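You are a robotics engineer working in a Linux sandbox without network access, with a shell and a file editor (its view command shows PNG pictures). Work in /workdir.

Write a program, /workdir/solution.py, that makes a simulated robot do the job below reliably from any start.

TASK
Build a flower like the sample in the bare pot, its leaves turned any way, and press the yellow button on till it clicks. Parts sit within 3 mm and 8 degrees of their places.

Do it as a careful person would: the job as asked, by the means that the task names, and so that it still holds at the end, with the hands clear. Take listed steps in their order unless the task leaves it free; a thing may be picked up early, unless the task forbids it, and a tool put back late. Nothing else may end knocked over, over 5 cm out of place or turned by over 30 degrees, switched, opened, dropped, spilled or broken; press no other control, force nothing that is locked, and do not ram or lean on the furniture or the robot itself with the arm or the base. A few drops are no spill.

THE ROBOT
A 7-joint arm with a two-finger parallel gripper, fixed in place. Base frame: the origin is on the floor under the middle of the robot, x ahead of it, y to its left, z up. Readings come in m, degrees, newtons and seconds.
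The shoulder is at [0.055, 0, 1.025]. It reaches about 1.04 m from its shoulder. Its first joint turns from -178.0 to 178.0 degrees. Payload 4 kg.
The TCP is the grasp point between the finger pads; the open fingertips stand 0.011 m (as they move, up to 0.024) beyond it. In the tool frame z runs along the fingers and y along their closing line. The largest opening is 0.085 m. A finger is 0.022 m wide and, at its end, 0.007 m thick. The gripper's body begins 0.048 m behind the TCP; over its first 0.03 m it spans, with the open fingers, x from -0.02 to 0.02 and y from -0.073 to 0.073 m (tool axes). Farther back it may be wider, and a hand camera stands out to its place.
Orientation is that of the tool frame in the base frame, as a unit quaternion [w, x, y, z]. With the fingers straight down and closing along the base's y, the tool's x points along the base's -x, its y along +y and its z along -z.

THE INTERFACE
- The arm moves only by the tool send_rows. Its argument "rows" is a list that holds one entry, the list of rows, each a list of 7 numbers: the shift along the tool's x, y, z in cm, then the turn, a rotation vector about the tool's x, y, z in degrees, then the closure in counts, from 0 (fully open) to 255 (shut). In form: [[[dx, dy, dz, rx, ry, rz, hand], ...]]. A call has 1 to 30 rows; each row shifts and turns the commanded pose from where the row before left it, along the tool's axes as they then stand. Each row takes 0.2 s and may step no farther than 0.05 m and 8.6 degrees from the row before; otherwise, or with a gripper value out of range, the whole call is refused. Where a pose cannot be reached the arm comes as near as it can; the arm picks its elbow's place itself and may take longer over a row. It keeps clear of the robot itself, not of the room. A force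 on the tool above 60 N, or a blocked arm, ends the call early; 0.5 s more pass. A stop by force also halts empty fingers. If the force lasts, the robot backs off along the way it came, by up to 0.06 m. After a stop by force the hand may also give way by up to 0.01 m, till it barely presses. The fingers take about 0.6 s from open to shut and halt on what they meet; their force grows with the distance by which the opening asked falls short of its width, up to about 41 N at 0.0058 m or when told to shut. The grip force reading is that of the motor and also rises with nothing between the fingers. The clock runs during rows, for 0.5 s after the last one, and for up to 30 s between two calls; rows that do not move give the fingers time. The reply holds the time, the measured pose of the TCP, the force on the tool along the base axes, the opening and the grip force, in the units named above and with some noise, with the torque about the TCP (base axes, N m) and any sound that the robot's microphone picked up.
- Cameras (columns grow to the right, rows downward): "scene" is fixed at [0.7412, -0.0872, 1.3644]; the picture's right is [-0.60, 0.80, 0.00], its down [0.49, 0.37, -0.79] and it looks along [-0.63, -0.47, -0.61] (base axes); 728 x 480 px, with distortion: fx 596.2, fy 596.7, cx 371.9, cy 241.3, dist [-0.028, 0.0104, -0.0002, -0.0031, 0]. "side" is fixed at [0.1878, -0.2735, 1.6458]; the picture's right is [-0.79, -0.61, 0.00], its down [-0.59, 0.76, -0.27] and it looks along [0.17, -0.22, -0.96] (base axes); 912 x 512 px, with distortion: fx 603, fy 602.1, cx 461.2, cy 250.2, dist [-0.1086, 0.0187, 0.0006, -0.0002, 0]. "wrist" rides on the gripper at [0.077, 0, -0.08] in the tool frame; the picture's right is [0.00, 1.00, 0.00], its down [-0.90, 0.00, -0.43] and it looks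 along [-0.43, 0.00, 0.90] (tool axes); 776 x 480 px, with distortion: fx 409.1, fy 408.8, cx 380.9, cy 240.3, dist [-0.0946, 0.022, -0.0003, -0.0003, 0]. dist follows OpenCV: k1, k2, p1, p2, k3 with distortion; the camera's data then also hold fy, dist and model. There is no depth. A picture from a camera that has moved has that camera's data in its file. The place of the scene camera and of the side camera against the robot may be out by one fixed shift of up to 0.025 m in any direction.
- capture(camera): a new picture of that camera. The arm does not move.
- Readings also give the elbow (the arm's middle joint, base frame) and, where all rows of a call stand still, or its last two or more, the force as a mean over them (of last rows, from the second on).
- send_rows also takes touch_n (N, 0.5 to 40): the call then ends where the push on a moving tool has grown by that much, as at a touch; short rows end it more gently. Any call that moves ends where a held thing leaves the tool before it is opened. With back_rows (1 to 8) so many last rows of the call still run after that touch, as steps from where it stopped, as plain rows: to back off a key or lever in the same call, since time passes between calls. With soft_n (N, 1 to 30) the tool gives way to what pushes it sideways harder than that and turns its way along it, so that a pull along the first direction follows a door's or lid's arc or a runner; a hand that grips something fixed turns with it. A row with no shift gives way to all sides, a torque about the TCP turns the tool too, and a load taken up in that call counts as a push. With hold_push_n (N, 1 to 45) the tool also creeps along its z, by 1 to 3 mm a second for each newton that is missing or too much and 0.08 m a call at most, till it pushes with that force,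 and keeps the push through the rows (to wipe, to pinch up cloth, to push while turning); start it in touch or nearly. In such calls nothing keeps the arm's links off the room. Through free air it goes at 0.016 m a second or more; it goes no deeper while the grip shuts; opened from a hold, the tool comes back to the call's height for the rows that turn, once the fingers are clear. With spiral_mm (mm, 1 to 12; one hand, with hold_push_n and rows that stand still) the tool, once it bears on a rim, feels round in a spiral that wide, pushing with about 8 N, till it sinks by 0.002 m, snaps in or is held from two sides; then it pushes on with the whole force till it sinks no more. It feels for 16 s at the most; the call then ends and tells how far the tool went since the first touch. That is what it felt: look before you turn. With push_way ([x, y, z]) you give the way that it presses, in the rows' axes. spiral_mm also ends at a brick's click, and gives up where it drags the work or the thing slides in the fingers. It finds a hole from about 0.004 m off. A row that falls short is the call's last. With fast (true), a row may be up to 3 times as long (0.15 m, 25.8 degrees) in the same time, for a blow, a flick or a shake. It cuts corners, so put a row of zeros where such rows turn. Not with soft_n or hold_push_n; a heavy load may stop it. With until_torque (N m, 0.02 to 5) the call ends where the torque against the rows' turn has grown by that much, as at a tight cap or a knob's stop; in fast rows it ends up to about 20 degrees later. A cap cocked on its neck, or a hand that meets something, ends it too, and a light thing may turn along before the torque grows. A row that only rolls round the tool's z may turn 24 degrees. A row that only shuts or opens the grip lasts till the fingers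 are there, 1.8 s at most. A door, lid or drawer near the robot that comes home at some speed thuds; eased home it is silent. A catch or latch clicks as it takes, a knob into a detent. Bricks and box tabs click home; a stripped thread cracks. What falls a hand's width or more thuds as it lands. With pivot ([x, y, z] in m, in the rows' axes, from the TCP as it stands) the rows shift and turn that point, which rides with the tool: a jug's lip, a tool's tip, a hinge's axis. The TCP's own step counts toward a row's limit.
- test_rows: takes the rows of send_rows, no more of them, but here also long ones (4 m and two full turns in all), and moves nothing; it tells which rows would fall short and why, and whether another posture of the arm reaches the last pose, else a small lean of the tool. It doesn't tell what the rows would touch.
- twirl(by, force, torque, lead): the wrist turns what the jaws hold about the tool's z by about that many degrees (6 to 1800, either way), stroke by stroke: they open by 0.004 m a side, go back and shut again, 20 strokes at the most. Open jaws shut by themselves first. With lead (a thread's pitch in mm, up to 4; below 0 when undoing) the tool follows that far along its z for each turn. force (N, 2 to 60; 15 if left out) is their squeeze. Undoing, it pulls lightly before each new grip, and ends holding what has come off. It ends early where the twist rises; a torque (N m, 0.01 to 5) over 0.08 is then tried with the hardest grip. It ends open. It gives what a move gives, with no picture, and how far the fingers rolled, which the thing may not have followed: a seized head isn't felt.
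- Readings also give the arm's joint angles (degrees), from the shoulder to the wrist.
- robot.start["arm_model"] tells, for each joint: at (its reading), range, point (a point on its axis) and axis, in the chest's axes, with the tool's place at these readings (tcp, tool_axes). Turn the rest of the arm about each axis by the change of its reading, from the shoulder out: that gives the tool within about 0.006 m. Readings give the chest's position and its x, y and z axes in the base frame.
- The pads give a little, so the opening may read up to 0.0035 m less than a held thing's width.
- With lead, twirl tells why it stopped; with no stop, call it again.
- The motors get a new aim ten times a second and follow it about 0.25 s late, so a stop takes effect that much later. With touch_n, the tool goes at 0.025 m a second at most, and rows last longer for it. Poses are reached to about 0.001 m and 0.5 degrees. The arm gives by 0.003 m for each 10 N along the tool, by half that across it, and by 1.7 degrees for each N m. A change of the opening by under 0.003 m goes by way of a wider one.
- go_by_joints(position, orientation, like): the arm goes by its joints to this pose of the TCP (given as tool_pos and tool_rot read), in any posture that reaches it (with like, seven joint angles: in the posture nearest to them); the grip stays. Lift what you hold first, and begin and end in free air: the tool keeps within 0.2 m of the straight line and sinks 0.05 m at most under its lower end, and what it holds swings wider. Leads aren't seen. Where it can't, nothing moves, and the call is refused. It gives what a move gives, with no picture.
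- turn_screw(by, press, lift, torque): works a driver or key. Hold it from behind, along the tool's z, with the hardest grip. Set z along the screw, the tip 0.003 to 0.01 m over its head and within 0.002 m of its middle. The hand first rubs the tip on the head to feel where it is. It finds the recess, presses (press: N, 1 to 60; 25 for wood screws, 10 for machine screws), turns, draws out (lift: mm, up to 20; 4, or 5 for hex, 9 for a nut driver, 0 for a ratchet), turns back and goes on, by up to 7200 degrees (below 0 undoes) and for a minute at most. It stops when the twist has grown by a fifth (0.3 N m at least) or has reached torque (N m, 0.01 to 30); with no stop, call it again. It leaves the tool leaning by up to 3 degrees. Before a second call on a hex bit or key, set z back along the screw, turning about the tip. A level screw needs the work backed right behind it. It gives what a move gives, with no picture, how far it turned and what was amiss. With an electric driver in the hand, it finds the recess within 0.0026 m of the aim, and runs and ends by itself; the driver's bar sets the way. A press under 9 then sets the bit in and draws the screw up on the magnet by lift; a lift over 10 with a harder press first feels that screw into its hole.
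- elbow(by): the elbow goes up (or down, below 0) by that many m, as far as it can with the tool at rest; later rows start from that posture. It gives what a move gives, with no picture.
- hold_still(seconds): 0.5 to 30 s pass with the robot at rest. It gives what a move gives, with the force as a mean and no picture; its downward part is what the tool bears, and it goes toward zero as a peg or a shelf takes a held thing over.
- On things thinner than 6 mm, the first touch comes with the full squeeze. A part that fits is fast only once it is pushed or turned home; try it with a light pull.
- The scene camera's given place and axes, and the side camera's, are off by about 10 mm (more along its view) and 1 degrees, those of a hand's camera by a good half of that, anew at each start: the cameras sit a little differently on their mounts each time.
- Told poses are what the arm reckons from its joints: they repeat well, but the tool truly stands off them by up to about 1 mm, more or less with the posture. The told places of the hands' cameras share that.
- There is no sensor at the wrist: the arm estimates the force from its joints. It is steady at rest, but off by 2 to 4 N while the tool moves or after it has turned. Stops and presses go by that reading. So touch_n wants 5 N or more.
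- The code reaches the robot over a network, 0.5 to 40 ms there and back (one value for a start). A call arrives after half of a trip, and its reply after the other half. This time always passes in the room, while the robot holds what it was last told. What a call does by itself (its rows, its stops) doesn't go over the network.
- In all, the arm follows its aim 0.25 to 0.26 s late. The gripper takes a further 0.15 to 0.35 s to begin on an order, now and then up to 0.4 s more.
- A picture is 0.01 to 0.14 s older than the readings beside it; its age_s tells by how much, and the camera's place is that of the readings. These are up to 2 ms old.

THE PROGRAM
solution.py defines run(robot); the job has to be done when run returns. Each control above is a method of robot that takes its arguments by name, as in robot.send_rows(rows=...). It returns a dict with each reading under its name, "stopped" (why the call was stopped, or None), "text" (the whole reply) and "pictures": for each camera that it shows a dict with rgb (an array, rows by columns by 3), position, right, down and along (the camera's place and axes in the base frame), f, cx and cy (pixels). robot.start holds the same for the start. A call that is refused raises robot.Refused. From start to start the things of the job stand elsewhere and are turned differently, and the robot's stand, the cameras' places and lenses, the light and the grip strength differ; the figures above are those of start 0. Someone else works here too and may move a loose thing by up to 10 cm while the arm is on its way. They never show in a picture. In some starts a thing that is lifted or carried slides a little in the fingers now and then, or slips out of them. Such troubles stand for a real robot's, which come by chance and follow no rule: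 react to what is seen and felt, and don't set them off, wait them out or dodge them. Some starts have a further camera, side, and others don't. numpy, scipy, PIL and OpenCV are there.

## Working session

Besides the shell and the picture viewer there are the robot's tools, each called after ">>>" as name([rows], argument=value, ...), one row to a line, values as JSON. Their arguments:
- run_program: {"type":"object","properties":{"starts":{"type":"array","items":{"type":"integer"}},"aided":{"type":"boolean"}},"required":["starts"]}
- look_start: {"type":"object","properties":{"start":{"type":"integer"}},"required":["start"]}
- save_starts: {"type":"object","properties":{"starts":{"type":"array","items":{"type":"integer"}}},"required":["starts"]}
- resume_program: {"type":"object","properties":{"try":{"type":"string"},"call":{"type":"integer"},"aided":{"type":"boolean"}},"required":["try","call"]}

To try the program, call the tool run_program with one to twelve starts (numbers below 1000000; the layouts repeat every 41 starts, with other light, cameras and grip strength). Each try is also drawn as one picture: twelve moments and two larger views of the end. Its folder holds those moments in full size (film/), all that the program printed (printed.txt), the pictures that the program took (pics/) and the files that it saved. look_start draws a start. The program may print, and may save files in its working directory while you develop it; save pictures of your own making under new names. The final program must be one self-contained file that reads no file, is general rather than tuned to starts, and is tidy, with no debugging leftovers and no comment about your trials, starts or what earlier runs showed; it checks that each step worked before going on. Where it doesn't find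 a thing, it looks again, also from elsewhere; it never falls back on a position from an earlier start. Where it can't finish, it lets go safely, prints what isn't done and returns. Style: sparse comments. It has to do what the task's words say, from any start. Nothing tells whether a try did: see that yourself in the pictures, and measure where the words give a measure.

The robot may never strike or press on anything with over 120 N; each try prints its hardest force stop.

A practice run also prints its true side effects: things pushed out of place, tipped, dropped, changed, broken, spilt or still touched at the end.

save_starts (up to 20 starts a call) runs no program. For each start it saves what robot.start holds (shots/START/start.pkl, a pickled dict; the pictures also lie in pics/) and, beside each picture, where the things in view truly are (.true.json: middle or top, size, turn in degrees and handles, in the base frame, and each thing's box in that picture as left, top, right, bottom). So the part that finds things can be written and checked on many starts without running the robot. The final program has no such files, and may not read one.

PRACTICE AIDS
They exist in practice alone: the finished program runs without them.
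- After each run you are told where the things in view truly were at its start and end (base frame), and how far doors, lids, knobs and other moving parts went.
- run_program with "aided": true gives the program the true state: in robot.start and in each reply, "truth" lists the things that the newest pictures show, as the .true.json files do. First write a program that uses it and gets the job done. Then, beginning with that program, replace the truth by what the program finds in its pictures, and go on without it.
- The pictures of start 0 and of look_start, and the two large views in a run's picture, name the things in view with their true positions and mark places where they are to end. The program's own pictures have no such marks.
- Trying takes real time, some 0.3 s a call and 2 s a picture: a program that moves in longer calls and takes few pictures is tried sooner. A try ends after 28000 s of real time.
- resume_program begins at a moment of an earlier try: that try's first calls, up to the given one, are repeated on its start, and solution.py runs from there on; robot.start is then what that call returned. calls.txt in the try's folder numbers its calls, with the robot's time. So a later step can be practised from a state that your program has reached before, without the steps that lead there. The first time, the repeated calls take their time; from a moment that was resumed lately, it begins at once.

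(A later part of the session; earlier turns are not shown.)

```bash
cd /workdir; cat dev/g_build.py
```

```text
OPENING, LOWEST_RELEASE = 0.04, 0.055
SIGHT = np.array([-0.35, 0.0, 0.937])
# Ways to look at a spot: the hand's twist, and its lean outward and to the left (degrees).
STANCES = [(0, 0, 0), (110, 0, 22), (110, 0, -22), (0, 25, 0), (-110, 0, 22), (-110, 0, -22)]
# Where the pot is to lie from the camera (tool axes, m) in each view that measures the camera's mount.
SIGHTINGS = ([(0.25 * SIGHT, stance) for stance in STANCES[:4]]
             + [(np.array(p), STANCES[3]) for p in ((-0.05, 0.13, 0.24), (-0.16, 0, 0.32), (-0.05, -0.13, 0.24))]
             + [(0.25 * SIGHT, stance) for stance in STANCES[4:]])
# For each kind: how high above its foot the fingertips end, and the hand's favoured pitch.
GRIPS = {"stem": (0.085, 10), "bead": (0.008, 26), "leaves": (0.0035, 20), "petals": (0.0035, 20),
         "button": (0.0015, 20)}
OUTLINE = hand_outline(OPENING)


def grasp_pose(part, yaw, pitch, table):
    """The pose that takes the part; the fingers end above petals and leaves, unless they can pass beside them."""
    skew = wrap(2 * (part.yaw - yaw)) / 2
    beside = part.lying or part.kind == "leaves" and abs(skew) < 15
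    yaw += skew * beside
    inset = min(0.006, 0.0004 * abs(pitch))
    spot = part.foot + (GRIPS[part.kind][0] - 0.002 * beside) * UP
    if part.lying:
        spot = at_height(part.p + heading(yaw) * (0.025 if part.kind == "stem" else 0.003), table + 0.001)
    spot = spot + (HALF_PAD - inset) * np.sin(np.radians(abs(pitch))) * UP
    R = orient(yaw, pitch)
    return spot - R.apply([-np.sign(pitch) * inset, 0, TIP]), R


def gripped(part, p, R):
    """The part in the tool's axes once the pads have centred it; a bead is the same either way up."""
    held = part.seen_from(p, R)
    axis = unit(held.axis * [1, 0, 1])
    R = Rot.from_rotvec(np.cross(held.axis, axis)) * held.R
    if part.lying and part.kind == "bead" and axis[0] < 0:
        R = R * Rot.from_euler("x", 180, True)
    return replace(held, p=held.p * [1, 0, 1], R=R, sunk=0.0)


def upright_pitch(held):
    return np.degrees(np.arctan2(held.axis[0], -held.axis[2]))


def hand_at(held, foot, yaw):
    """The pose that holds the part upright with its foot at that point."""
    R = orient(yaw, upright_pitch(held))
    return foot - R.apply(held.foot), R


class Builder:
    def __init__(self, robot):
        self.robot, self.arm = robot, Arm(robot)
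        self.bench = Bench(robot, self.arm)
        self.source = self.lost_at = None
        self.offered, self.doubts, self.poor_sights = False, [], []

    def safe_height(self, R, held=None):
        """The tool's height at which the hand and what it holds pass over a whole flower."""
        held = held or self.bench.held
        points = np.vstack([OUTLINE] + (held.pieces() if held else []))
        return self.bench.table + SOIL + SEATS[-1] + 0.02 - R.apply(points)[:, 2].min()

    def move(self, p, R=None, **options):
        arm, bench = self.arm, self.bench
        arrived = arm.go(p, R, **options)
        if bench.held and (arm.gap < 2 * bench.held.shape.radius - 0.005 or "left the tool" in arm.reply["text"]):
            kind, bench.held, self.lost_at = bench.held.kind, None, arm.p
            bench.tumbled.add(kind)
            arm.note(self.robot.hold_still(seconds=2))
            raise Trouble(f"the {kind} slipped out of the fingers")
        if not arrived and "touch" not in options:
            raise Trouble("the arm met something")
        return arrived

    def rise(self, height=0.0):
        height = max(height, self.safe_height(self.arm.goal_R))
        if self.arm.aim_p[2] < height - 0.004:
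            self.move(at_height(self.arm.aim_p, height))

    def unwind(self):
        """The elbow drifts aside as the arm swings to and fro, till the shoulder would run out of travel."""
        arm = self.arm
        if abs(arm.reply["joint angles"][2]) > 25:
            arm.note(self.robot.elbow(by=0.25))
        high = at_height(arm.aim_p, max(arm.aim_p[2], self.safe_height(arm.R) + 0.1))
        if abs(arm.reply["joint angles"][2]) > 85 and strain(high, arm.R) < 1:
            self.move(high)
            with suppress(self.robot.Refused):
                arm.note(self.robot.go_by_joints(position=arm.reply["tool_pos"], orientation=arm.reply["tool_rot"],
                                                 like=[bearing(arm.p), 20, 0, 90, 0, 70, 0]))
            arm.resync()

    def travel(self, p, R):
        """Up, across above everything, and down."""
        height = max(self.safe_height(R), self.safe_height(self.arm.goal_R))
        self.rise(height)
        self.unwind()
        if p[2] < height - 0.004:
            self.move(at_height(p, height), R)
        self.move(p, R, rest=1)

    def lower(self, p, R, step=0.005, touches=(8, 8)):
        """Goes down by feel and returns how far short it stays; the second go gets past a light catch."""
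        for touch in touches:
            if self.move(p, R, step=step, touch=touch) or self.arm.p[2] - p[2] < 0.004:
                break
        return self.arm.p[2] - p[2]

    def let_go(self):
        self.bench.held = None
        self.arm.resync()
        self.arm.grip(OPENING)
        self.move(self.arm.p + 0.012 * UP, step=0.01)
        self.rise()

    def ease(self, p, R, columns, held=None):
        """How much room a low pose and the way up from it leave, less a little for the arm's strain."""
        effort = max(strain(p, R), strain(at_height(p, self.safe_height(R, held)), R))
        if effort >= 1:
            return -1.0
        room = clearance(p + R.apply(OUTLINE), columns)
        return room if room < 0.001 else min(room, 0.02) * (1 - 2 * max(effort - 0.7, 0))

    def view_from(self, spot, sight, twist=0, out=25, left=0):
        """A view of the spot in the nearest stance that the arm can take, or None."""
        b = bearing(spot)
        for more in sorted(range(-40, 45, 5), key=abs):
            lean = (out + more) * heading(b) + left * heading(b + 90)
            R = Rot.from_rotvec(np.cross(lean, UP), degrees=True) * orient(b + twist)
            for stretch in (1, 1.08, 1.16, 1.28):
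                p = spot - R.apply(stretch * sight + EYE)
                if strain(p, R) < 1 and p[2] > self.safe_height(R):
                    self.travel(p, R)
                    return self.bench.look()
        return None

    def views_round(self, anchor, rings=(0, 0.22, 0.44), twists=(0, 110, -110)):
        """Views of the table ever farther round the anchor, then again from other sides."""
        for twist in twists:
            for ring in rings:
                for angle in np.linspace(0, 360, int(ring / 0.04) + 1, endpoint=False):
                    spot = at_height(anchor + ring * heading(bearing(anchor) + 90 + angle), self.bench.table)
                    lean = 25 * heading(twist) + 60 * ring * heading(90 + angle + bearing(anchor) - bearing(spot))
                    view = 0.22 < apart(spot, SHOULDER) < 1.0 and self.view_from(spot, 0.4 * SIGHT, twist, *lean[:2])
                    if view:
                        yield view

    def bare_pot_in(self, view):
        for level in self.bench.table + np.array([0, -0.012, 0.012]):
            for soil, score in find_rims(view, level):
                if score > 0.4:
                    soil, share = fit_pot(view, soil, True, depth=0.01)
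                    if share > 0.6 and is_bare(view, soil):
                        return soil
        return None

    def views_for_pot(self):
        """Views of where the fixed cameras show a rim, then of the table in front of the arm."""
        pictures = self.robot.start["pictures"]
        rims = [rim for name in pictures for rim in find_rims(View(pictures[name]), self.bench.table)]
        for soil, score in sorted(rims, key=lambda rim: -rim[1]):
            view = self.view_from(soil, 0.34 * SIGHT) if score > 0.4 and apart(soil, SHOULDER) < 0.95 else None
            if view:
                yield view
        yield from self.views_round(SHOULDER + 0.55 * heading(bearing(self.robot.start["tool_pos"])))

    def calibrate_on_pot(self):
        """Finds the bare pot, and from several views of it how the camera really sits on the hand."""
        bench = self.bench
        for _ in range(4):
            pot = next((soil for soil in map(self.bare_pot_in, self.views_for_pot()) if soil is not None), None)
            if pot is None:
                break
            views, soils = [], []
            for sight, stance in SIGHTINGS:
                view = self.view_from(pot, sight, *stance)
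                soil = self.bare_pot_in(view) if view else None
                if soil is not None:
                    if apart(soil, pot) > 0.025:
                        pot, views, soils = at_height(soil, pot[2]), [], []
                    views.append(view)
                    soils.append(soil)
            if len(views) >= len(SIGHTINGS) - 2:
                mount, pot, misfit = calibrate(views, soils)
                if misfit < 3:
                    bench.mount, bench.pot, bench.hole, bench.table = mount, pot, pot, pot[2] - SOIL
                    for view in views:
                        view.remount(mount)
                        bench.take_stock(view)
                    return
        raise Trouble("the bare pot was not found")

    def middle(self):
        return np.mean([self.bench.pot] + [part.p for part in self.bench.loose], 0)

    def survey(self):
        bench = self.bench
        for view in self.views_round(self.middle(), (0, 0.22), (0,)):
            bench.take_stock(view)
            kinds = [part.kind for part in bench.loose]
            if bench.sample is not None and all(kinds.count(kind) >= STACK.count(kind) for kind in STACK):
                return

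    def candidates(self, kind):
        return [part for part in self.bench.loose
                if part.kind == kind and sum(apart(part.p, doubt) < 0.02 for doubt in self.doubts) < 2]

    def search(self, kind):
        views = self.views_round(self.middle() if self.lost_at is None else self.lost_at)
        if self.lost_at is not None:
            for view in islice(views, 1):
                self.bench.take_stock(view)
        while not self.candidates(kind):
            view = next(views, None)
            if view is None:
                raise Lost(f"no {kind} was found where the hand can take it")
            self.bench.take_stock(view)
        return self.candidates(kind)

    def release_point(self):
        """Where the next part's foot is taken; low parts slide down by themselves, lest they lever the stem aside."""
        bench = self.bench
        return bench.pot + (max(SEATS[bench.built], LOWEST_RELEASE) if bench.built else SEATS[0]) * UP

    def plan_setting(self, held, foot):
        """The ease and the yaw of the best way to hold the part upright there."""
        columns = self.bench.columns()
        columns += flower_columns(self.bench.pot, 0 if apart(foot, self.bench.pot) < 0.01 else self.bench.built)
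        return max((self.ease(*hand_at(held, foot, yaw), columns, held) - 1e-6 * abs(twist), yaw)
                   for twist in range(-140, 141, 10) for yaw in [bearing(foot) + twist])

    def plan_grasps(self, part, favoured):
        """The merit, yaw and pitch of grasps from which the part can also be put on."""
        bench = self.bench
        columns = bench.columns(part) + flower_columns(bench.pot, bench.built)
        yaws, pitches = bearing(part.p) + np.arange(-140, 141, 10), (0, 10, 20, 26, 32, 38)
        if part.lying:
            yaws = [part.yaw] if part.kind == "stem" else [part.yaw, part.yaw + 180]
            pitches, favoured = (-38, -32, -26, -20, -14), -32
        plans = []
        for pitch in pitches:
            poses = [grasp_pose(part, yaw, pitch, bench.table) for yaw in yaws]
            lowest, options = min(p[2] for p, R in poses), []
            for p, R in poses:
                yaw, taking = angles(R)[0], self.ease(p, R, columns, gripped(part, p, R))
                if taking > 0:
                    options.append((taking - 3 * (p[2] - lowest) - 1e-6 * abs(wrap(yaw - bearing(p))), yaw))
            if options:
                taking, yaw = max(options)
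                held = gripped(part, *grasp_pose(part, yaw, pitch, bench.table))
                setting, _ = self.plan_setting(held, self.release_point())
                if setting > 0:
                    plans.append((taking + setting - 0.0002 * abs(pitch - favoured), yaw, pitch))
        return plans

    def line_up(self, kind, favoured):
        """Brings the open hand close above a part of that kind, and returns the part and the grasp."""
        bench = self.bench
        for _ in range(8):
            parts = self.search(kind)
            plans = [(plan, part) for part in parts for plan in self.plan_grasps(part, favoured)]
            if not plans:
                self.doubts += [part.p for part in parts]
                self.lost_at = parts[0].p
                continue
            (_, yaw, pitch), part = max(plans, key=lambda option: option[0][0] + 0.02 * option[1].score)
            p, R = grasp_pose(part, yaw, pitch, bench.table)
            self.arm.set_gap(OPENING)
            for close in (False, True):
                if close:
                    self.travel(at_height(p, part.top + 0.045), R)
                else:
                    self.travel(at_height(p, self.safe_height(R)), orient(yaw, max(pitch, 0)))
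                planned, part = part, bench.confirm(part)
                if part is None:
                    self.doubts.append(planned.p)
                    break
                p, R = grasp_pose(part, yaw, pitch, bench.table)
                columns = bench.columns(part) + flower_columns(bench.pot, bench.built)
                if apart(part.p, planned.p) > 0.006 or self.ease(p, R, columns) <= 0:
                    break
            else:
                return part, p, R
        raise Trouble(f"the {kind} could not be made out")

    def pick(self, kind, favoured):
        arm, bench = self.arm, self.bench
        part, p, R = self.line_up(kind, favoured)
        if self.lower(p, R, 0.015) > 0.004:
            raise Trouble(f"the fingers met something beside the {kind}")
        if not arm.close_on(part):
            raise Trouble(f"the fingers did not close on the {kind}")
        bench.loose.remove(part)
        bench.held = bench.grasped = gripped(part, arm.p, arm.R)
        self.source, self.lost_at = part, None
        self.move(p + 0.03 * UP, step=0.01)
        self.rise()

    def put_back(self):
        """Sets the held part down where it was taken, or on free table between there and the other things."""
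        bench, held = self.bench, self.bench.held
        feet = [at_height(self.source.p + share * (other - self.source.p), bench.table)
                for share in (0, 0.25, 0.5) for other in [bench.pot] + [part.p for part in bench.loose]]
        columns = bench.columns() + flower_columns(bench.pot, bench.built)
        feet.sort(key=lambda foot: -min(clearance(foot[None] + 0.001 * UP, columns), held.shape.span + 0.01))
        if held.kind == "stem" and bench.block is not None:
            feet = [at_height(bench.block, bench.table + BLOCK_TOP - STEM_IN_BLOCK)]
        plans = ((self.plan_setting(held, foot), foot) for foot in feet)
        (_, yaw), foot = next((plan for plan in plans if plan[0][0] > 0), ((0, bearing(feet[0])), feet[0]))
        p, R = hand_at(held, foot, yaw)
        self.travel(p + 0.035 * UP, R)
        self.lower(p - 0.002 * UP, R)
        self.lost_at = foot
        self.let_go()

    def mouth(self):
        return self.bench.pot + (STEM_TOP if self.bench.built else 0) * UP

    def clear_sight(self, view, yaw):
        """A pose beside the mouth from which the fingers and the held part do not hide it, and that has not failed."""
        bench, mouth = self.bench, self.mouth()
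        depths = (0, 0.008, min(0.04, STEM_TOP - SEATS[bench.built])) if bench.built else (0,)
        points = np.vstack([mouth + circle(0.008, -depth, 12) for depth in depths])
        options = []
        for r in (0.025, 0.035, 0.045, 0.06, 0.075):
            for angle in range(0, 360, 30):
                p, R = hand_at(bench.held, mouth + r * heading(yaw + angle) + 0.013 * UP, yaw)
                slant = np.degrees(np.arccos(unit(p + R.apply(EYE) - mouth)[2]))
                shown = view.shows(self.arm.p + (self.arm.R * R.inv()).apply(points - p)).mean()
                if strain(p, R) < 1 and clearance(p + R.apply(OUTLINE), bench.columns()) > 0.005:
                    failures = sum(apart(p, other) < 0.025 for other in self.poor_sights)
                    options.append((shown - r - 0.01 * max(14 - slant, 0) - 0.3 * failures, p, R))
        if not options:
            raise Trouble("there is no room beside the pot")
        return max(options, key=lambda option: option[0])[1:]

    def aim(self):
        """Brings the held part beside the pot; returns the yaw to put it on with, and the mouth."""
        bench = self.bench
        for _ in range(6):
            pot = bench.pot
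            ease, yaw = self.plan_setting(bench.held, self.release_point())
            if ease <= 0:
                raise Trouble("the pot cannot be reached with this grip")
            p, R = hand_at(bench.held, self.mouth() - 0.04 * heading(yaw), yaw)
            self.travel(at_height(p, self.safe_height(R)), R)
            view = bench.look()
            bench.take_stock(view)
            if apart(bench.pot, pot) > 0.006:
                continue
            self.move(*self.clear_sight(view, yaw), rest=1)
            mouth = bench.find_mouth(bench.look())
            if mouth is not None:
                return yaw, mouth
            self.poor_sights.append(self.arm.p)
            next((view for view in self.views_round(bench.pot, (0, 0.1)) if bench.take_stock(view)), None)
        raise Trouble("the pot could not be made out")

    def hover(self, foot, yaw):
        """Holds the part's foot at that point; returns the part as held, or None if the pot has gone."""
        bench = self.bench
        for _ in range(4):
            p, R = hand_at(bench.held, foot, yaw)
            self.move(p, R, step=0.025, rest=1)
            self.arm.resync()
            self.move(p, R, rest=1)
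            held = bench.held
            if fit_pot(bench.look(), bench.pot, False)[1] < 0.42:
                return None
            if not bench.slid:
                return held
        raise Trouble(f"the {held.kind} keeps sliding in the fingers")

    def put_on(self):
        """Returns once the held part has been felt to go on, and is let go."""
        join = {"stem": self.plant, "button": self.snap_on}.get(self.bench.held.kind, self.thread)
        for nudge in ([0, 0], [0, 0], [1.5, 0], [-1.5, 0], [0, 1.5], [0, -1.5]):
            yaw, mouth = self.aim()
            above = mouth + (nudge[0] * heading(yaw) + nudge[1] * heading(yaw + 90) + 5 * UP) / 1000
            held = self.hover(above, yaw)
            if held:
                self.offered, self.arm.heard = True, ""
                if join(held, above, yaw):
                    return self.let_go()
                self.move(*hand_at(held, above + 0.008 * UP, yaw), step=0.01)
                self.offered = False
        raise Trouble(f"the {self.bench.held.kind} would not go on")

    def plant(self, stem, _above, yaw):
        """Whether the stem meets the bottom of the hole, and nothing before."""
        return 0.003 < self.lower(*hand_at(stem, self.release_point() - 0.007 * UP, yaw)) < 0.013

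    def thread(self, part, above, yaw):
        """Takes the part over the stem's tip, then on towards the pot's axis; returns whether nothing held it up."""
        return (self.lower(*hand_at(part, above - 0.016 * UP, yaw)) < 0.004
                and self.lower(*hand_at(part, self.release_point(), yaw)) < 0.005)

    def clicked(self):
        return "snap" in self.arm.heard or "click" in self.arm.heard

    def press(self, p, R):
        for touch in (10, 20):
            if not self.clicked():
                self.move(p, R, step=0.003, touch=touch)

    def snap_on(self, button, above, yaw):
        """Presses the button home, and by it sets the stem upright; returns whether it went on."""
        arm, bench = self.arm, self.bench
        foot = at_height(above, self.release_point()[2] - 0.002)
        p, R = hand_at(button, foot, yaw)
        if self.lower(p, R) < 0.007:
            self.press(p - 0.008 * UP, R)
        if not self.clicked():
            bench.look()
            return bench.held.carried_to(arm.p, arm.R).foot[2] - foot[2] < 0.0045
        self.move(at_height(arm.goal_p, arm.p[2]), touch=10)
        self.straighten(at_height(foot - bench.pot, 0.0))
        return True

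    def straighten(self, lean):
        """The stem has play in the pot, and comes back part of the way when it is let go."""
        beyond = min(0.4 * np.linalg.norm(lean), 0.001) * unit(lean)
        self.move(self.arm.goal_p - lean - beyond, step=0.001, rest=2, touch=10)

    def press_with_fingertips(self):
        arm, bench = self.arm, self.bench
        button = Part("button", np.array([0, 0, TIP + SHAPES["button"].height / 2]), Rot.from_euler("x", 180, True))
        foot = bench.pot + SEATS[-2] * UP
        p, R = hand_at(button, foot, self.plan_setting(button, foot)[1])
        arm.set_gap(0)
        self.travel(p + 0.015 * UP, R)
        self.press(p - 0.01 * UP, R)
        self.move(p + 0.02 * UP, step=0.01)
        self.rise()

    def is_on(self, felt):
        """Whether the next part sits on the flower; in doubt, what was felt counts unless a spare one lies about."""
        bench, kind, best = self.bench, STACK[self.bench.built], 0.0
        for stance in [None] * felt + STANCES[:3]:
            view = self.view_from(bench.pot + 0.04 * UP, 0.24 * SIGHT, *stance) if stance else bench.look()
            if view:
                bench.take_stock(view)
                best = max(best, bench.score_next(view))
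                if best > (0.7 if kind == "leaves" else 0.62):
                    return True
        return felt and len(self.candidates(kind)) < STACK[bench.built:].count(kind)

    def recover(self):
        """Leaves the hand empty, open and up."""
        for _ in range(3):
            try:
                self.arm.resync()
                return self.put_back() if self.bench.held and not self.clicked() else self.let_go()
            except (Trouble, self.robot.Refused) as trouble:
                print(f"While clearing the hand: {trouble}.")
        self.bench.held = None
        self.arm.grip(OPENING)

    def add_next(self):
        kind, self.poor_sights = STACK[self.bench.built], []
        for change in (0, 0, -10, 10, -20, 0, 10, -10):
            self.offered = felt = False
            try:
                self.pick(kind, GRIPS[kind][1] + change)
                self.put_on()
                felt = True
            except Lost:
                raise
            except Trouble as trouble:
                print(f"Trying again: {trouble}.")
                self.recover()
            if self.offered:
                if self.is_on(felt):
                    self.bench.built += 1
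                    return
                print(f"Trying again: the {kind} did not stay on.")
                self.bench.tumbled.add(kind)
        raise Trouble(f"the {kind} could not be put on")

    def set_upright(self, button, lean):
        grasped = self.bench.grasped
        p, R = hand_at(grasped, button.foot + 0.001 * UP, self.plan_setting(grasped, button.foot)[1])
        self.arm.set_gap(OPENING)
        self.travel(p + 0.025 * UP, R)
        if self.lower(p, R) < 0.003 and self.arm.close_on(button):
            self.straighten(lean)
        self.let_go()

    def inspect(self):
        """Looks at the flower from well above and mends a lean; returns whether it is seen to stand upright."""
        bench = self.bench
        for stance in STANCES[:4]:
            view = self.view_from(bench.pot + 0.06 * UP, 0.26 * SIGHT, *stance)
            if view is None or not bench.track_pots(view):
                continue
            button, lean = bench.find_crown(view)
            if button and np.linalg.norm(lean) < 0.0022:
                return True
            if button:
                self.set_upright(button, lean)
        return False

    def build(self):
        self.arm.note(self.robot.elbow(by=0.25))
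        self.arm.resync()
        self.calibrate_on_pot()
        self.survey()
        while self.bench.built < len(STACK):
            self.add_next()
        if not self.clicked():
            self.press_with_fingertips()
        if not self.inspect():
            raise Trouble("the flower was not seen to stand upright")
        if not self.clicked():
            raise Trouble("the button was pressed, but no click was heard")


def run(robot):
    builder = Builder(robot)
    try:
        builder.build()
    except (Trouble, robot.Refused) as trouble:
        builder.recover()
        print(f"Stopped: {trouble}. Not put on: {', '.join(STACK[builder.bench.built:]) or 'nothing'}.")
    else:
        print("The flower is built and the button clicked.")
```

```bash
cd /workdir; cat dev/f_bench.py
```

```text
STACK = ["stem", "bead", "leaves", "bead", "leaves", "petals", "button"]
SEATS = [-STEM_IN_POT] + [sum(SHAPES[kind].height for kind in STACK[1:n]) for n in range(1, len(STACK) + 1)]
STEM_TOP = SHAPES["stem"].height - STEM_IN_POT
PETALS = STACK.index("petals")
USUAL_TABLE = 0.76


def in_place(soil, n):
    """Part n of the flower, where it belongs."""
    return Part(STACK[n], soil + (SEATS[n] + SHAPES[STACK[n]].height / 2) * UP, Rot.identity())


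def flower_columns(soil, count):
    """Columns round a pot with the first count parts in it."""
    tops = [(RIM + 0.001, 0.002), (0.006, STEM_TOP)]
    tops += [(SHAPES[kind].span + 0.001, SEATS[n + 1]) for n, kind in enumerate(STACK) if n]
    return [(soil[0], soil[1], radius, soil[2] + top) for radius, top in tops[:count + 1]]


def flower_pieces(soil, count):
    feet = [-SOIL, 0] + SEATS[1:]
    return [turned([(radius, soil[2] + foot), (radius, top)]) + [x, y, 0]
            for (x, y, radius, top), foot in zip(flower_columns(soil, count), feet)]


def shade(view, colour, points):
    """The mean of a colour over those of the points that are in view; nan if most are not."""
    shown = view.shows(points)
    return view.sample(view.colour[colour], view.project(points[shown])).mean() if shown.mean() > 0.4 else np.nan


def is_bare(view, soil):
    plants = max(shade(view, colour, soil + circle(r, 0)) for colour in ("green", "pink") for r in (0.008, 0.025))
    hole, earth = (np.median(view.sample(view.rgb, view.project(soil + circle(r, 0)))[:, 0]) for r in (0.002, 0.015))
    return plants < 0.2 and hole < 0.7 * earth


def is_missing(view, part):
    body = turned([(0.7 * part.shape.radius, z * part.shape.height) for z in (-0.2, 0.2)])
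    return shade(view, part.shape.colour, part.p + part.R.apply(body)) < 0.25


class Bench:
    """What is known of the things on the table, kept up to date from the hand's camera."""

    def __init__(self, robot, arm):
        self.robot, self.arm = robot, arm
        self.mount, self.table = np.zeros(6), USUAL_TABLE
        self.pot = self.hole = self.sample = self.block = None
        self.loose, self.tumbled, self.built = [], set(), 0
        self.held, self.grasped, self.slid = None, None, False

    def columns(self, without=None):
        found = [column for part in self.loose if part is not without for column in part.columns()]
        if self.sample is not None:
            found += flower_columns(self.sample, len(STACK))
        if self.block is not None:
            found.append((self.block[0], self.block[1], BLOCK_RADIUS, self.table + BLOCK_TOP))
        return found

    def look(self):
        arm = self.arm
        view = View(self.robot.capture(camera="wrist")["pictures"]["wrist"], self.mount)
        # A held part shows right up to the pads, but the stem is too dark there to judge its width.
        gap = arm.gap + (0 if self.held is None else -0.002 if self.held.kind == "stem" else 0.004)
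        view.draw(view.free, [arm.p + arm.R.apply(piece) for piece in finger_pieces(gap)], 0)
        if self.held:
            self.check_hold(view)
        return view

    def check_hold(self, view):
        """Measures the held part and hides it in the view."""
        arm = self.arm
        part, self.slid = fit_held(view, self.grasped.carried_to(arm.p, arm.R), arm.p, arm.R)
        if part.score < 0.45:
            raise Trouble(f"the {part.kind} sits badly in the fingers")
        self.held = part.seen_from(arm.p, arm.R)
        if self.slid:
            self.grasped = self.held
        view.draw(view.free, part.pieces(peg=True), 0, grow=3)

    def track_pots(self, view):
        """Follows both pots by their rims or their petals; returns whether the one to fill is in view."""
        free = view.free.copy()
        crowns = find_parts(view, self.table + SOIL + SEATS[PETALS], ["petals"])
        view.free = free
        soils = [at_height(crown.p, self.table + SOIL) for crown in crowns]
        for soil, score in find_rims(view, self.table):
            if score > 0.4 and all(apart(soil, other) > 0.02 for other in soils):
                soil, share = fit_pot(view, soil, False)
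                if share > 0.55:
                    soils.append(soil)
        for soil in soils:
            if apart(soil, self.pot) < 0.005:
                continue
            petals = shade(view, "pink", soil + circle(0.022, SEATS[PETALS] + 0.003))
            button = shade(view, "yellow", soil + circle(0.009, SEATS[-1] - 0.008))
            known = self.sample is not None and apart(soil, self.sample) < 0.03
            if apart(soil, self.pot) < 0.02:
                self.pot = soil
            elif known or petals > 0.5 and (self.built <= PETALS or button > 0.3):
                self.sample = soil
            elif apart(soil, self.pot) < 0.13 and (petals < 0.3 or button < 0.1):
                self.pot = soil
            elif self.sample is None and not is_bare(view, soil):
                self.sample = soil
        return any(apart(soil, self.pot) < 0.005 for soil in soils)

    def take_stock(self, view, keep=None):
        """Updates the pots and the loose parts but the one to keep; returns whether the pot is in view."""
        pot_seen, free = self.track_pots(view), view.free.copy()
        for soil, count in ((self.pot, self.built), (self.sample, len(STACK))):
            if soil is not None:
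                view.draw(view.free, flower_pieces(soil, count), 0, grow=3)
                self.loose = [part for part in self.loose if part is keep or apart(part.p, soil) > 0.04]
        if keep:
            view.draw(view.free, keep.pieces(peg=True), 0, grow=2)
        stay = [part for part in self.loose if part is keep or not is_missing(view, part)]
        found = find_parts(view, self.table, set(STACK[self.built:]), self.tumbled)
        found = [new for new in found if not any(old.covers(new) and old.score > new.score for old in stay)]
        self.loose = found + [old for old in stay
                              if not any(apart(old.p, new.p) < 0.015 or new.covers(old) for new in found)]
        for part in found:
            if part.sunk:
                self.block = part.p
        view.free = free
        return pot_seen

    def confirm(self, part):
        """A close look at a loose part; returns it as it really lies, or None if it is not there."""
        view = self.look()
        reach = int(0.02 * view.focus[0] / np.linalg.norm(part.p - view.eye))
        seen = match(view, match(view, part, reach, 0.5), 4, 0.5)
        seen = fit_resting(view, seen) if seen.score > 0.45 else None
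        if seen and seen.score < 0.55:
            seen = None
        self.loose = [other for other in self.loose if other is not part] + ([seen] if seen else [])
        self.take_stock(view, seen)
        return seen

    def find_mouth(self, view):
        """The hole, or the planted stem's tip; None if the pot is not where it was."""
        soil, share = fit_pot(view, self.pot, not self.built)
        if share > 0.6 and self.built <= PETALS:
            self.pot = soil
        # A partly hidden rim tells less than the bare hole did, so only a clear change is believed.
        if not self.built or apart(self.pot, self.hole) > 0.004:
            self.hole = self.pot
        self.pot = self.hole
        if not self.built:
            return soil if share > 0.6 else None
        stem = fit_planted(view, self.pot, SEATS[self.built])
        return stem.p + stem.axis * stem.shape.height / 2 if stem.score > 0.58 else None

    def soil_in(self, view):
        soil, share = fit_pot(view, self.pot, False)
        return soil if share > 0.6 else self.pot

    def score_next(self, view):
        """How clearly the view shows the next part in its place on the flower."""
        soil = self.soil_in(view)
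        if not self.built:
            return fit_planted(view, soil, 0).score
        part = in_place(soil, self.built)
        if part.shape.blades:
            shifts = grid(*[(shift(0.001 * axis), 2) for axis in LEVEL])
            turns = [part.moved(turn(UP, yaw)) for yaw in range(0, 360 // part.shape.blades, 5)]
            part = max(turns, key=lambda part: evidence(view, part, shifts).max())
        return fit_resting(view, part).score

    def find_crown(self, view):
        """The button on the finished flower (None if it is not seen), and how far it is off the pot's axis."""
        button = fit_resting(view, match(view, in_place(self.pot, len(STACK) - 1), 20, 0.5))
        leans = [at_height(button.p - soil, 0.0) for soil in (self.hole, self.soil_in(view))]
        return button if button.score > 0.55 else None, min(leans, key=np.linalg.norm)
```

```bash
cd /workdir; cat dev/a_head.py dev/b_arm.py dev/d_parts.py
```

```text
"""Builds the toy flower: stem into the pot, bead, leaves, bead, leaves, petals, button."""
from contextlib import suppress
from dataclasses import dataclass, replace
from itertools import islice

import cv2
import numpy as np
from scipy.optimize import least_squares
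from scipy.spatial.transform import Rotation as Rot

LEVEL, UP = np.eye(3)[:2], np.eye(3)[2]

# The arm and the hand (m).
SHOULDER = np.array([0.055, 0.0, 1.025])
UPPER_ARM, FOREARM, WRIST_TO_TCP = 0.4208, 0.3144, 0.3095
TIP, HALF_PAD, FULL_GAP = 0.024, 0.011, 0.0853
EYE = np.array([0.077, 0.0, -0.08])


class Trouble(Exception):
    """A step did not work out."""


class Lost(Trouble):
    """A thing was searched for in vain."""


def unit(v):
    return v / (np.linalg.norm(v, axis=-1, keepdims=True) + 1e-12)


def wrap(degrees):
    return (degrees + 180) % 360 - 180


def heading(degrees):
    return np.array([np.cos(np.radians(degrees)), np.sin(np.radians(degrees)), 0.0])


def bearing(p):
    return np.degrees(np.arctan2(p[1] - SHOULDER[1], p[0] - SHOULDER[0]))


def apart(a, b):
    return float(np.hypot(a[0] - b[0], a[1] - b[1]))


def at_height(p, z):
    return np.array([p[0], p[1], z])


def orient(yaw, pitch=0.0, roll=0.0):
    """Fingers down, the hand's camera towards yaw, the fingertips swung under it by pitch."""
    return Rot.from_euler("ZYX", [yaw, -pitch, 180 + roll], degrees=True)


def angles(R):
    yaw, pitch, roll = R.as_euler("ZYX", degrees=True)
    return np.array([yaw, -pitch, wrap(roll - 180)])


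def strain(p, R):
    """Below 1 where the arm reaches the pose with its elbow up; the less, the easier."""
    w = p - R.apply([0, 0, WRIST_TO_TCP]) - SHOULDER
    d = np.linalg.norm(w)
    slope = np.arcsin(w[2] / d) - np.arccos(np.clip((d * d + FOREARM**2 - UPPER_ARM**2) / (2 * d * FOREARM), -1, 1))
    forearm = R.inv().apply(np.cos(slope) * unit(w * [1, 1, 0]) + np.sin(slope) * UP)
    bend = np.degrees(np.arccos(forearm[2]))
    twist = max(abs(np.degrees(np.arctan2(forearm[1], forearm[0]))), abs(wrap(angles(R)[0] - bearing(w + SHOULDER))))
    return max((d - 0.62) / 0.1, (0.36 - d) / 0.1, (bend - 82) / 30, (34 - bend) / 22, twist / 150)


def hand_outline(gap):
    """Points on the underside of the fingers, the knuckles, the body and the cameras."""
    g = gap / 2
    slabs = [(-0.011, 0.011, g + 0.008, TIP), (-0.011, 0.011, g + 0.016, 0.017), (-0.014, 0.014, g + 0.018, 0.0),
             (-0.02, 0.02, g + 0.04, -0.018), (-0.02, 0.02, max(0.073, g + 0.04), -0.045),
             (-0.058, 0.105, 0.023, -0.087), (-0.058, 0.105, 0.04, -0.12), (-0.042, 0.082, 0.047, -0.145),
             (-0.042, 0.082, 0.047, -0.175)] + [(-0.047, 0.047, 0.047, z) for z in (-0.21, -0.25, -0.29, -0.33)]
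    return np.array([(x, y, z) for x0, x1, w, z in slabs
                     for x in np.linspace(x0, x1, int((x1 - x0) / 0.008) + 2)
                     for y in np.linspace(-w, w, int(w / 0.004) + 2)])


def clearance(points, columns):
    """The least distance from the points to upright columns (x, y, radius, top)."""
    if not len(columns):
        return 1.0
    x, y, radius, top = np.array(columns).T[:, :, None]
    return float(np.maximum(np.hypot(points[:, 0] - x, points[:, 1] - y) - radius, points[:, 2] - top).min())


class Arm:
    """Moves the tool to poses in the base frame and keeps track of the commanded pose."""

    def __init__(self, robot):
        self.robot, self.closure, self.heard = robot, 0, ""
        self.note(robot.start)
        self.resync()

    def note(self, reply):
        w, x, y, z = reply["tool_rot"]
        self.reply, self.p, self.R = reply, np.array(reply["tool_pos"]), Rot.from_quat([x, y, z, w])
        self.gap = reply["finger_gap"]
        self.heard += str(reply.get("heard", ""))

    def resync(self):
        self.aim_p, self.aim_R = self.p, self.R
        self.goal_p, self.goal_R = self.p, self.R

    def path(self, p, R, step):
        """Poses to p, R that swing the wrist round the robot and never wind joint 7 past its end."""
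        def state(q, Q, twist):
            w = q - Q.apply([0, 0, WRIST_TO_TCP])
            yaw, pitch, roll = angles(Q)
            return np.array([apart(w, SHOULDER), bearing(w), q[2], twist + wrap(yaw - bearing(w) - twist), pitch, roll])

        a = state(self.aim_p, self.aim_R, np.clip(self.reply["joint angles"][6], -60, 60))
        b = state(p, R, 0.0)
        b[1] = a[1] + wrap(b[1] - a[1])
        n = 1
        while True:
            s = a + np.linspace(0, 1, n + 1)[:, None] * (b - a)
            Rs = Rot.from_euler("ZYX", np.c_[s[:, 1] + s[:, 3], -s[:, 4], 180 + s[:, 5]], degrees=True)
            swing = np.radians(s[:, 1])
            ps = np.c_[SHOULDER[0] + s[:, 0] * np.cos(swing), SHOULDER[1] + s[:, 0] * np.sin(swing), s[:, 2]]
            ps[:, :2] += Rs.apply([0, 0, WRIST_TO_TCP])[:, :2]
            excess = max(np.linalg.norm(np.diff(ps, axis=0), axis=1).max() / step,
                         np.degrees((Rs[:-1].inv() * Rs[1:]).magnitude()).max() / 8.2)
            if excess <= 1:
                return ps, Rs
            n = max(n + 1, int(n * excess))

    def go(self, p, R=None, step=0.045, rest=0, touch=None):
        """Returns whether the tool got there, and was not stopped on the way."""
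        p, R = np.array(p, float), self.goal_R if R is None else R
        self.goal_p, self.goal_R = p, R
        ps, Rs = self.path(p, R, step)
        back = Rs[:-1].inv()
        rows = np.c_[100 * back.apply(np.diff(ps, axis=0)), (back * Rs[1:]).as_rotvec(degrees=True)].tolist()
        rows = [row + [self.closure] for row in rows + [[0.0] * 6] * rest]
        options = {"touch_n": touch} if touch else {}
        for k in range(0, len(rows), 30):
            self.note(self.robot.send_rows(rows=[rows[k:k + 30]], **options))
            if "out of reach" in self.reply["text"]:
                self.resync()
                raise Trouble("a pose was out of reach")
            if self.reply["stopped"]:
                line = p - ps[0]
                along = ps[0] + line * np.clip((self.p - ps[0]) @ line / (line @ line + 1e-12), 0, 1)
                self.aim_p = along if np.linalg.norm(along - self.p) < 0.002 else self.p
                self.aim_R = self.R
                return False
        # In free air the readings slowly pull the reckoned command back to the truth.
        gain = 0.0 if touch else 0.3 if np.linalg.norm(self.p - p) < 0.002 else 0.8
        self.aim_p = p + gain * (self.p - p)
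        self.aim_R = Rot.from_rotvec(gain * (self.R * R.inv()).as_rotvec()) * R
        return True

    def set_gap(self, gap):
        """Takes effect with the next move."""
        self.closure = int(round(np.clip(255 * (1 - gap / FULL_GAP), 0, 255)))

    def grip(self, gap):
        self.set_gap(gap)
        self.note(self.robot.send_rows(rows=[[[0.0] * 6 + [self.closure]]]))

    def close_on(self, part):
        self.grip(0)
        return abs(self.gap - 2 * part.shape.radius) < 0.003


def circle(radius, z, n=40):
    turn = np.arange(n) * 2 * np.pi / n
    return np.c_[radius * np.cos(turn), radius * np.sin(turn), np.full(n, z)]


def circle_edge(radius, z, n=40):
    """Points of a circle, each with its tangent."""
    return np.c_[circle(radius, z, n), np.cross(UP, circle(1.0, 0.0, n))]


def turned(profile):
    return np.vstack([circle(radius, z) for radius, z in profile])


def column_round(piece):
    middle = piece[:, :2].mean(0)
    return (*middle, np.linalg.norm(piece[:, :2] - middle, axis=1).max(), piece[:, 2].max())


def depth_in(outline, pixels):
    outline = outline.astype(np.float32)
    return np.array([cv2.pointPolygonTest(outline, tuple(pixel), True) for pixel in pixels.tolist()])


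class Shape:
    """Convex pieces round the part's middle, from a turned profile and flat blades given in mm."""

    def __init__(self, colour, height, profile, bore=0.0, blades=0, blade=(), peg=()):
        self.colour, self.height, self.bore, self.blades = colour, height / 1000, bore / 1000, blades
        self.radius = max(r for r, z in profile) / 1000
        self.span = max([self.radius] + [x / 1000 for x, y in blade])
        flat = np.array([(x, side * y, z) for x, y in blade for side in (1, -1) for z in (1.4, 3.2)])
        pieces = [turned(profile)] + [Rot.from_euler("z", 360 * k / blades, True).apply(flat) for k in range(blades)]
        self.pieces = [piece / 1000 - self.height / 2 * UP for piece in pieces]
        self.peg = [turned(peg) / 1000 - self.height / 2 * UP] if peg else []


SHAPES = {
    "stem": Shape("green", 130, [(3.4, 0), (4.9, 3.8), (4.9, 119.8), (3.2, 121.6)],
                  peg=[(3, 121.6), (3.2, 127.8), (2, 129.6)]),
    "bead": Shape("green", 26, [(10, 0), (10.7, 0.7), (10.7, 25), (9.8, 25.9)], bore=5.4),
    "leaves": Shape("green", 13, [(10.7, 0), (10.7, 11.3), (9.6, 12.7)], bore=5.4, blades=2,
                    blade=[(9, 4.2), (14, 8.2), (18, 11), (22, 12.6), (26, 13), (30, 12.3), (34, 10.5), (38, 7.3),
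                           (42, 3.4), (44.4, 0)]),
    "petals": Shape("pink", 13, [(13.7, 0), (13.7, 11.3), (12.3, 12.8)], bore=5.4, blades=6,
                    blade=[(12, 4.2), (18, 8.3), (23, 10.4), (28, 11.3), (32, 10.9), (36, 9.3), (38.9, 6.3),
                           (40.3, 2.3), (40.7, 0)]),
    "button": Shape("yellow", 18, [(12.4, 0), (12.9, 0.4), (12.9, 8), (12.4, 10.6), (11, 13.3), (8.5, 15.5),
                                   (5, 17.2), (1, 18)]),
}


@dataclass(eq=False)
class Part:
    kind: str
    p: np.ndarray
    R: Rot
    sunk: float = 0.0
    score: float = 0.0

    @property
    def shape(self):
        return SHAPES[self.kind]

    @property
    def axis(self):
        return self.R.apply(UP)

    @property
    def foot(self):
        return self.p - self.axis * self.shape.height / 2

    @property
    def top(self):
        return np.vstack(self.pieces(peg=True))[:, 2].max()

    @property
    def lying(self):
        return abs(self.axis[2]) < 0.5

    @property
    def yaw(self):
        x, y, _ = self.axis if self.lying else self.R.apply([1, 0, 0])
        return np.degrees(np.arctan2(y, x))

    def pieces(self, peg=False):
        lowest = [-1, -1, self.sunk - self.shape.height / 2]
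        pieces = self.shape.pieces + (self.shape.peg if peg else [])
        return [self.p + self.R.apply(np.maximum(piece, lowest)) for piece in pieces]

    def moved(self, move):
        return replace(self, p=self.p + move[:3], R=Rot.from_rotvec(move[3:]) * self.R)

    def seen_from(self, p, R):
        return replace(self, p=R.inv().apply(self.p - p), R=R.inv() * self.R)

    def carried_to(self, p, R):
        return replace(self, p=p + R.apply(self.p), R=R * self.R)

    def columns(self):
        return [column_round(piece) for piece in self.pieces(peg=True)]

    def covers(self, other):
        """Whether a part of another kind would lie inside this one."""
        return other.kind != self.kind and clearance(at_height(other.p, 0.0)[None], self.columns()) < 0

    def edges(self, view):
        """Rows of point, tangent and paint (1; -1 for bare wood; 0 if unknown) on the edges in view."""
        pieces, shape, found = self.pieces(peg=True), self.shape, []
        hulls = [cv2.convexHull(view.project(piece).astype(np.float32), returnPoints=False)[:, 0] for piece in pieces]
        outlines = [view.project(piece[hull]) for piece, hull in zip(pieces, hulls)]
        facing = np.sign((view.eye - self.p) @ self.axis)
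        foremost = 0 if facing > 0 and shape.blades else len(pieces) - 1 if facing > 0 and shape.peg else None
        for k, (piece, hull) in enumerate(zip(pieces, hulls)):
            corners = piece[np.r_[hull, hull[0]]]
            run = np.r_[0, np.cumsum(np.linalg.norm(np.diff(view.project(corners), axis=0), axis=1) + 1e-6)]
            stations = np.linspace(0, run[-1], max(int(run[-1] / 4), 32), endpoint=False)
            points = np.stack([np.interp(stations, run, corners[:, i]) for i in range(3)], 1)
            tangents = unit(np.roll(points, -1, 0) - np.roll(points, 1, 0))
            bare = (k == foremost) & ((points - self.foot) @ self.axis > 0.004)
            bare |= np.all([depth_in(other, view.project(points)) < -1 for other in outlines[:k] + outlines[k + 1:]], 0)
            found.append(np.c_[points, tangents, np.full(len(points), 1 if k < len(shape.pieces) else -1)][bare])
        if shape.bore:
            end = facing * shape.height / 2
            face = self.hoop(shape.radius - 0.0003, end - facing * 0.0003, 1)
            mouth = self.hoop(shape.bore + 0.0002, end - facing * 0.0008, 1)
            far_mouth = self.hoop(shape.bore, facing * 0.0008 - end, 0)
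            for edge, frame in ((face, outlines[0]), (mouth, outlines[0]), (far_mouth, view.project(mouth[:, :3]))):
                found.append(edge[depth_in(frame, view.project(edge[:, :3])) > 2.5])
        found = np.vstack(found)
        return found[view.shows(found[:, :3])]

    def hoop(self, radius, z, paint):
        edge = circle_edge(radius, z)
        return np.c_[self.p + self.R.apply(edge[:, :3]), self.R.apply(edge[:, 3:]), np.full(len(edge), paint)]


def finger_pieces(gap):
    """The fingers and their links as convex pieces, in the tool's axes."""
    g, tip = gap / 2, TIP - 0.013 * (gap / FULL_GAP) ** 2
    knuckle = 0.036 + 0.3 * g
    spans = [[(0.011, g, g + 0.008, tip), (0.011, g, g + 0.008, tip - 0.038)],
             [(0.011, g + 0.006, g + 0.014, tip - 0.006), (0.014, g + 0.003, g + 0.02, tip - 0.042)],
             [(0.016, g + 0.003, g + 0.021, tip - 0.04), (0.018, 0.006, knuckle, -0.07)],
             [(0.014, g + 0.012, g + 0.026, tip - 0.043), (0.014, g + 0.02, g + 0.04, -0.055)]]
    return [np.array([(sx * x, side * y, z) for x, y0, y1, z in span for y in (y0, y1) for sx in (1, -1)])
            for span in spans for side in (1, -1)]
```

```bash
cd /workdir; cat dev/z_debug.py dev/lib.py dev/mk.sh dev/ed.py; ls runs/030_start127 runs/030_start127/pics | head -60; cat runs/030_start127/printed.txt; cat runs/030_start129/printed.txt
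```

```text
import pickle, builtins, traceback, functools, time
_LOG, _F, _T = [], open('dbg.txt', 'w'), {}
_NAMES = {'flower stem': 'stem', 'stem bead': 'bead', 'leaf pair': 'leaves', 'petal ring': 'petals', 'flower button': 'button'}
def _d(*a): builtins.print(*a, file=_F, flush=True)
def print(*a):
    _d('>>>', *a); builtins.print(*a)
def _mm(v): return np.round(1e3 * np.asarray(v), 1).tolist()
def _truth(kind, p):
    c = [t for t in _T.get('truth') or [] if _NAMES.get(t['name'], t['name']) == kind and 'centre' in t]
    if not c: return ''
    t = min(c, key=lambda t: np.linalg.norm(t['centre'] - p))
    return f"err {_mm(p - t['centre'])} tilt {t['tilt']}"
class _Proxy:
    def __init__(s, r): s._r = r; s.n = 0
    def __getattr__(s, k):
        f = getattr(s._r, k)
        if k in ('start', 'Refused'): return f
        def g(**kw):
            s.n += 1; r = f(**kw); _T['n'] = s.n
            if k == 'capture': _T['truth'] = r.get('truth'); _T['pic'] = r['pictures'][kw['camera']]
            elif k in ('elbow', 'go_by_joints'): _d(f'   [{s.n}]', k, r['joint angles'])
            elif r.get('stopped') or r.get('heard'): _d(f'   [{s.n}]', k, str(r.get('stopped'))[:50], r.get('heard'), r.get('tool_pos'), r.get('wrist_force'), r.get('finger_gap'))
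            return r
        return g
def _wrap(cls, name, after):
    f = getattr(cls, name)
    @functools.wraps(f)
    def g(s, *a, **k):
        r = f(s, *a, **k); after(s, r, *a, **k); return r
    setattr(cls, name, g)
_look = Bench.look
def _l(s):
    st = {k: (list(v) if k == 'loose' else v) for k, v in vars(s).items() if k not in ('robot', 'arm')}
    try: return _look(s)
    finally:
        pic = dict(_T['pic']); pic['rgb'] = cv2.imencode('.png', pic['rgb'])[1]
        flat = lambda q: (q.kind, q.p, q.R.as_quat(), q.sunk, q.score) if isinstance(q, Part) else [flat(x) for x in q] if isinstance(q, list) else q
        _LOG.append(dict(n=_T['n'], by=traceback.extract_stack()[-2].name, pic=pic, p=s.arm.p, R=s.arm.R.as_quat(), gap=s.arm.gap, truth=_T['truth'], st={k: flat(v) for k, v in st.items()}))
        if s.held:
            w = s.held.carried_to(s.arm.p, s.arm.R)
            _d(f"  [{_T['n']}] held {s.held.score:.2f} foot {_mm(s.held.foot)} pitch {upright_pitch(s.held):.1f}", 'SLID' * bool(s.slid), _truth(w.kind, w.p))
Bench.look = _l
_wrap(Bench, 'confirm', lambda s, r, part: _d(f"  [{_T['n']}] confirm", part.kind, r and f"{r.score:.2f} at {_mm(r.p)} moved {1e3 * apart(r.p, part.p):.1f} {'lying' * bool(r.lying)} {_truth(r.kind, r.p)}"))
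_wrap(Bench, 'find_mouth', lambda s, r, v: _d(f"  [{_T['n']}] mouth", r is not None and (_mm(r - s.pot), _truth('flower pot', s.pot - .028 * UP))))
_wrap(Bench, 'score_next', lambda s, r, v: _d(f"  [{_T['n']}] score_next {STACK[s.built]} {r:.2f}"))
_wrap(Builder, 'lower', lambda s, r, p, *a, **k: _d(f"  [{_T['n']}] lower off {_mm(s.arm.p - p)} F {s.arm.reply['wrist_force']}"))
_wrap(Builder, 'hover', lambda s, r, foot, yaw: _d('  hover None') if r is None else _d(f"  [{_T['n']}] hover off {_mm(r.carried_to(s.arm.p, s.arm.R).foot - foot)}"))
_wrap(Builder, 'line_up', lambda s, r, *a: _d(f"[{_T['n']}] == {r[0].kind} grasp {np.round(angles(r[2]))} r {apart(r[1], SHOULDER):.2f} J {s.arm.reply['joint angles']}"))
_wrap(Builder, 'calibrate_on_pot', lambda s, r: _d(f"[{_T['n']}] cal", _mm(s.bench.mount[:3]), np.round(np.degrees(s.bench.mount[3:]), 2), _mm(s.bench.pot), _truth('flower pot', s.bench.pot - .028 * UP)))
_wrap(Builder, 'survey', lambda s, r: _d(f"[{_T['n']}] survey", [(q.kind, round(q.score, 2)) for q in s.bench.loose], s.bench.sample))
_wrap(Arm, 'grip', lambda s, r, gap: gap or _d(f"  [{_T['n']}] shut {s.gap} {s.reply['finger_force']}"))
_cal = calibrate
def calibrate(*a):
    r = _cal(*a); _d('  misfit', round(r[2], 2), len(a[0])); return r
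_run = run
def run(robot):
    try: _run(_Proxy(robot))
    except Exception: print(traceback.format_exc()[-900:])
    finally:
        _d('cpu', round(time.process_time()), 'calls', _T.get('n')); pickle.dump(_LOG, open('looks.pkl', 'wb'))
def _crown(s, r, v):
    T = {t['name']: np.array(t['centre']) for t in _T.get('truth') or [] if 'centre' in t}
    _d(f"  [{_T['n']}] crown", r[0] and round(r[0].score, 2), _mm(r[1]), 'true', _mm(T['flower button'] - T['flower pot']) if 'flower button' in T and 'flower pot' in T else None)
_wrap(Bench, 'find_crown', _crown)
import sys,pickle,glob,os,time; sys.path.insert(0,'/workdir/dev')
for _f in ('a_head','b_arm','c_view','d_parts','e_find','f_bench','g_build'):
    if os.path.exists(f'/workdir/dev/{_f}.py'): exec(compile(open(f'/workdir/dev/{_f}.py').read(),_f,'exec'))
MM=pickle.load(open('/workdir/dev/mounts.pkl','rb'))
NAMES={'flower stem':'stem','stem bead':'bead','leaf pair':'leaves','petal ring':'petals','flower button':'button'}
def pose(r):
    w,x,y,z=r['tool_rot']; return np.array(r['tool_pos']),Rot.from_quat([x,y,z,w])
def wview(e,mount,mask=True):
    v=View(e[1]['pictures']['wrist'],mount); p,R=pose(e[2])
    if mask: v.draw(v.free,[p+R.apply(q) for q in finger_pieces(e[2]['finger_gap'])],0)
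    return v
def true_parts(T): return [Part(NAMES[t['name']],np.array(t['centre']),Rot.from_euler('z',t['yaw'],True)) for t in T if t['name'] in NAMES and 'centre' in t]
def canvas(v,s=1): return cv2.resize(np.clip(v.rgb[...,::-1],0,255).astype(np.uint8),None,fx=s,fy=s,interpolation=cv2.INTER_CUBIC)
def dots(im,px,s=1,col=(0,0,255)):
    for q in px: cv2.circle(im,tuple(np.round(((q+.5)*s-.5)*4).astype(int).tolist()),4 if s>1 else 2,col,-1,shift=2)
def sheet(g,cols,out,scale=1):
    g=list(g); h=max(x.shape[0] for x in g); w=max(x.shape[1] for x in g)
    g=[cv2.copyMakeBorder(x,0,h-x.shape[0],0,w-x.shape[1],0) for x in g]
    while len(g)%cols: g.append(np.zeros_like(g[0]))
    m=np.vstack([np.hstack(g[r:r+cols]) for r in range(0,len(g),cols)])
    cv2.imwrite(out,m if scale==1 else cv2.resize(m,None,fx=scale,fy=scale,interpolation=cv2.INTER_AREA))
def crop(im,c,h):
    im=cv2.copyMakeBorder(im,h,h,h,h,0); x,y=int(c[0]),int(c[1]); return im[y:y+2*h,x:x+2*h].copy()
def log(run): return pickle.load(open(f'/workdir/runs/{run}/log.pkl','rb'))
def looks(run):
    L=pickle.load(open(f'/workdir/runs/{run}/looks.pkl','rb')); return {e['n']:e for e in L}
def unflat(q): return Part(q[0],q[1],Rot.from_quat(q[2]),q[3],q[4]) if isinstance(q,tuple) else [unflat(x) for x in q] if isinstance(q,list) else q
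class _R:
    def __init__(s,e): s.e=e
    def capture(s,camera):
        p=dict(s.e['pic']); p['rgb']=cv2.imdecode(p['rgb'],1); return {'pictures':{'wrist':p}}
class _A: pass
def bench_at(e):
    a=_A(); a.p,a.R,a.gap=e['p'],Rot.from_quat(e['R']),e['gap']; B=Bench(_R(e),a)
    for k,v in e['st'].items(): setattr(B,k,unflat(v))
    return B
def shown(e,parts=(),s=1,mask=True):
    B=bench_at(e); h=B.held; B.held=None; v=B.look(); im=canvas(v,s)
    for q in parts: dots(im,v.project(q.edges(v)[:,:3]),s)
    cv2.putText(im,f"{e['n']} {e['by']}",(4,16),0,.55,(255,255,255),2); return im
#!/bin/sh
cd /workdir/dev; cat a_head.py b_arm.py c_view.py d_parts.py e_find.py f_bench.py g_build.py "$@" > ../solution.py; python -m py_compile ../solution.py && wc -l ../solution.py
def sub(f,a,b):
    f='/workdir/dev/'+f+'.py'; s=open(f).read(); assert s.count(a)==1,(f,a,s.count(a)); open(f,'w').write(s.replace(a,b))
runs/030_start127:
calls.txt
film
film.png
pics
printed.txt
solution.py

runs/030_start127/pics:
000_scene.json
000_scene.png
000_side.json
000_side.png
000_wrist.json
000_wrist.png
003_wrist.json
003_wrist.png
007_wrist.json
007_wrist.png
010_wrist.json
010_wrist.png
013_wrist.json
013_wrist.png
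016_wrist.json
016_wrist.png
018_wrist.json
018_wrist.png
020_wrist.json
020_wrist.png
023_wrist.json
023_wrist.png
025_wrist.json
025_wrist.png
029_wrist.json
029_wrist.png
033_wrist.json
033_wrist.png
037_wrist.json
037_wrist.png
042_wrist.json
042_wrist.png
050_wrist.json
050_wrist.png
052_wrist.json
052_wrist.png
055_wrist.json
055_wrist.png
062_wrist.json
062_wrist.png
065_wrist.json
065_wrist.png
069_wrist.json
069_wrist.png
077_wrist.json
077_wrist.png
079_wrist.json
079_wrist.png
082_wrist.json
082_wrist.png
089_wrist.json
Stopped: no bead was found where the hand can take it. Not put on: bead, leaves, petals, button.
Stopped: no bead was found where the hand can take it. Not put on: bead, leaves, petals, button.
```

```bash
cd /workdir; dev/mk.sh z_debug.py
```

```text
1466 ../solution.py
```

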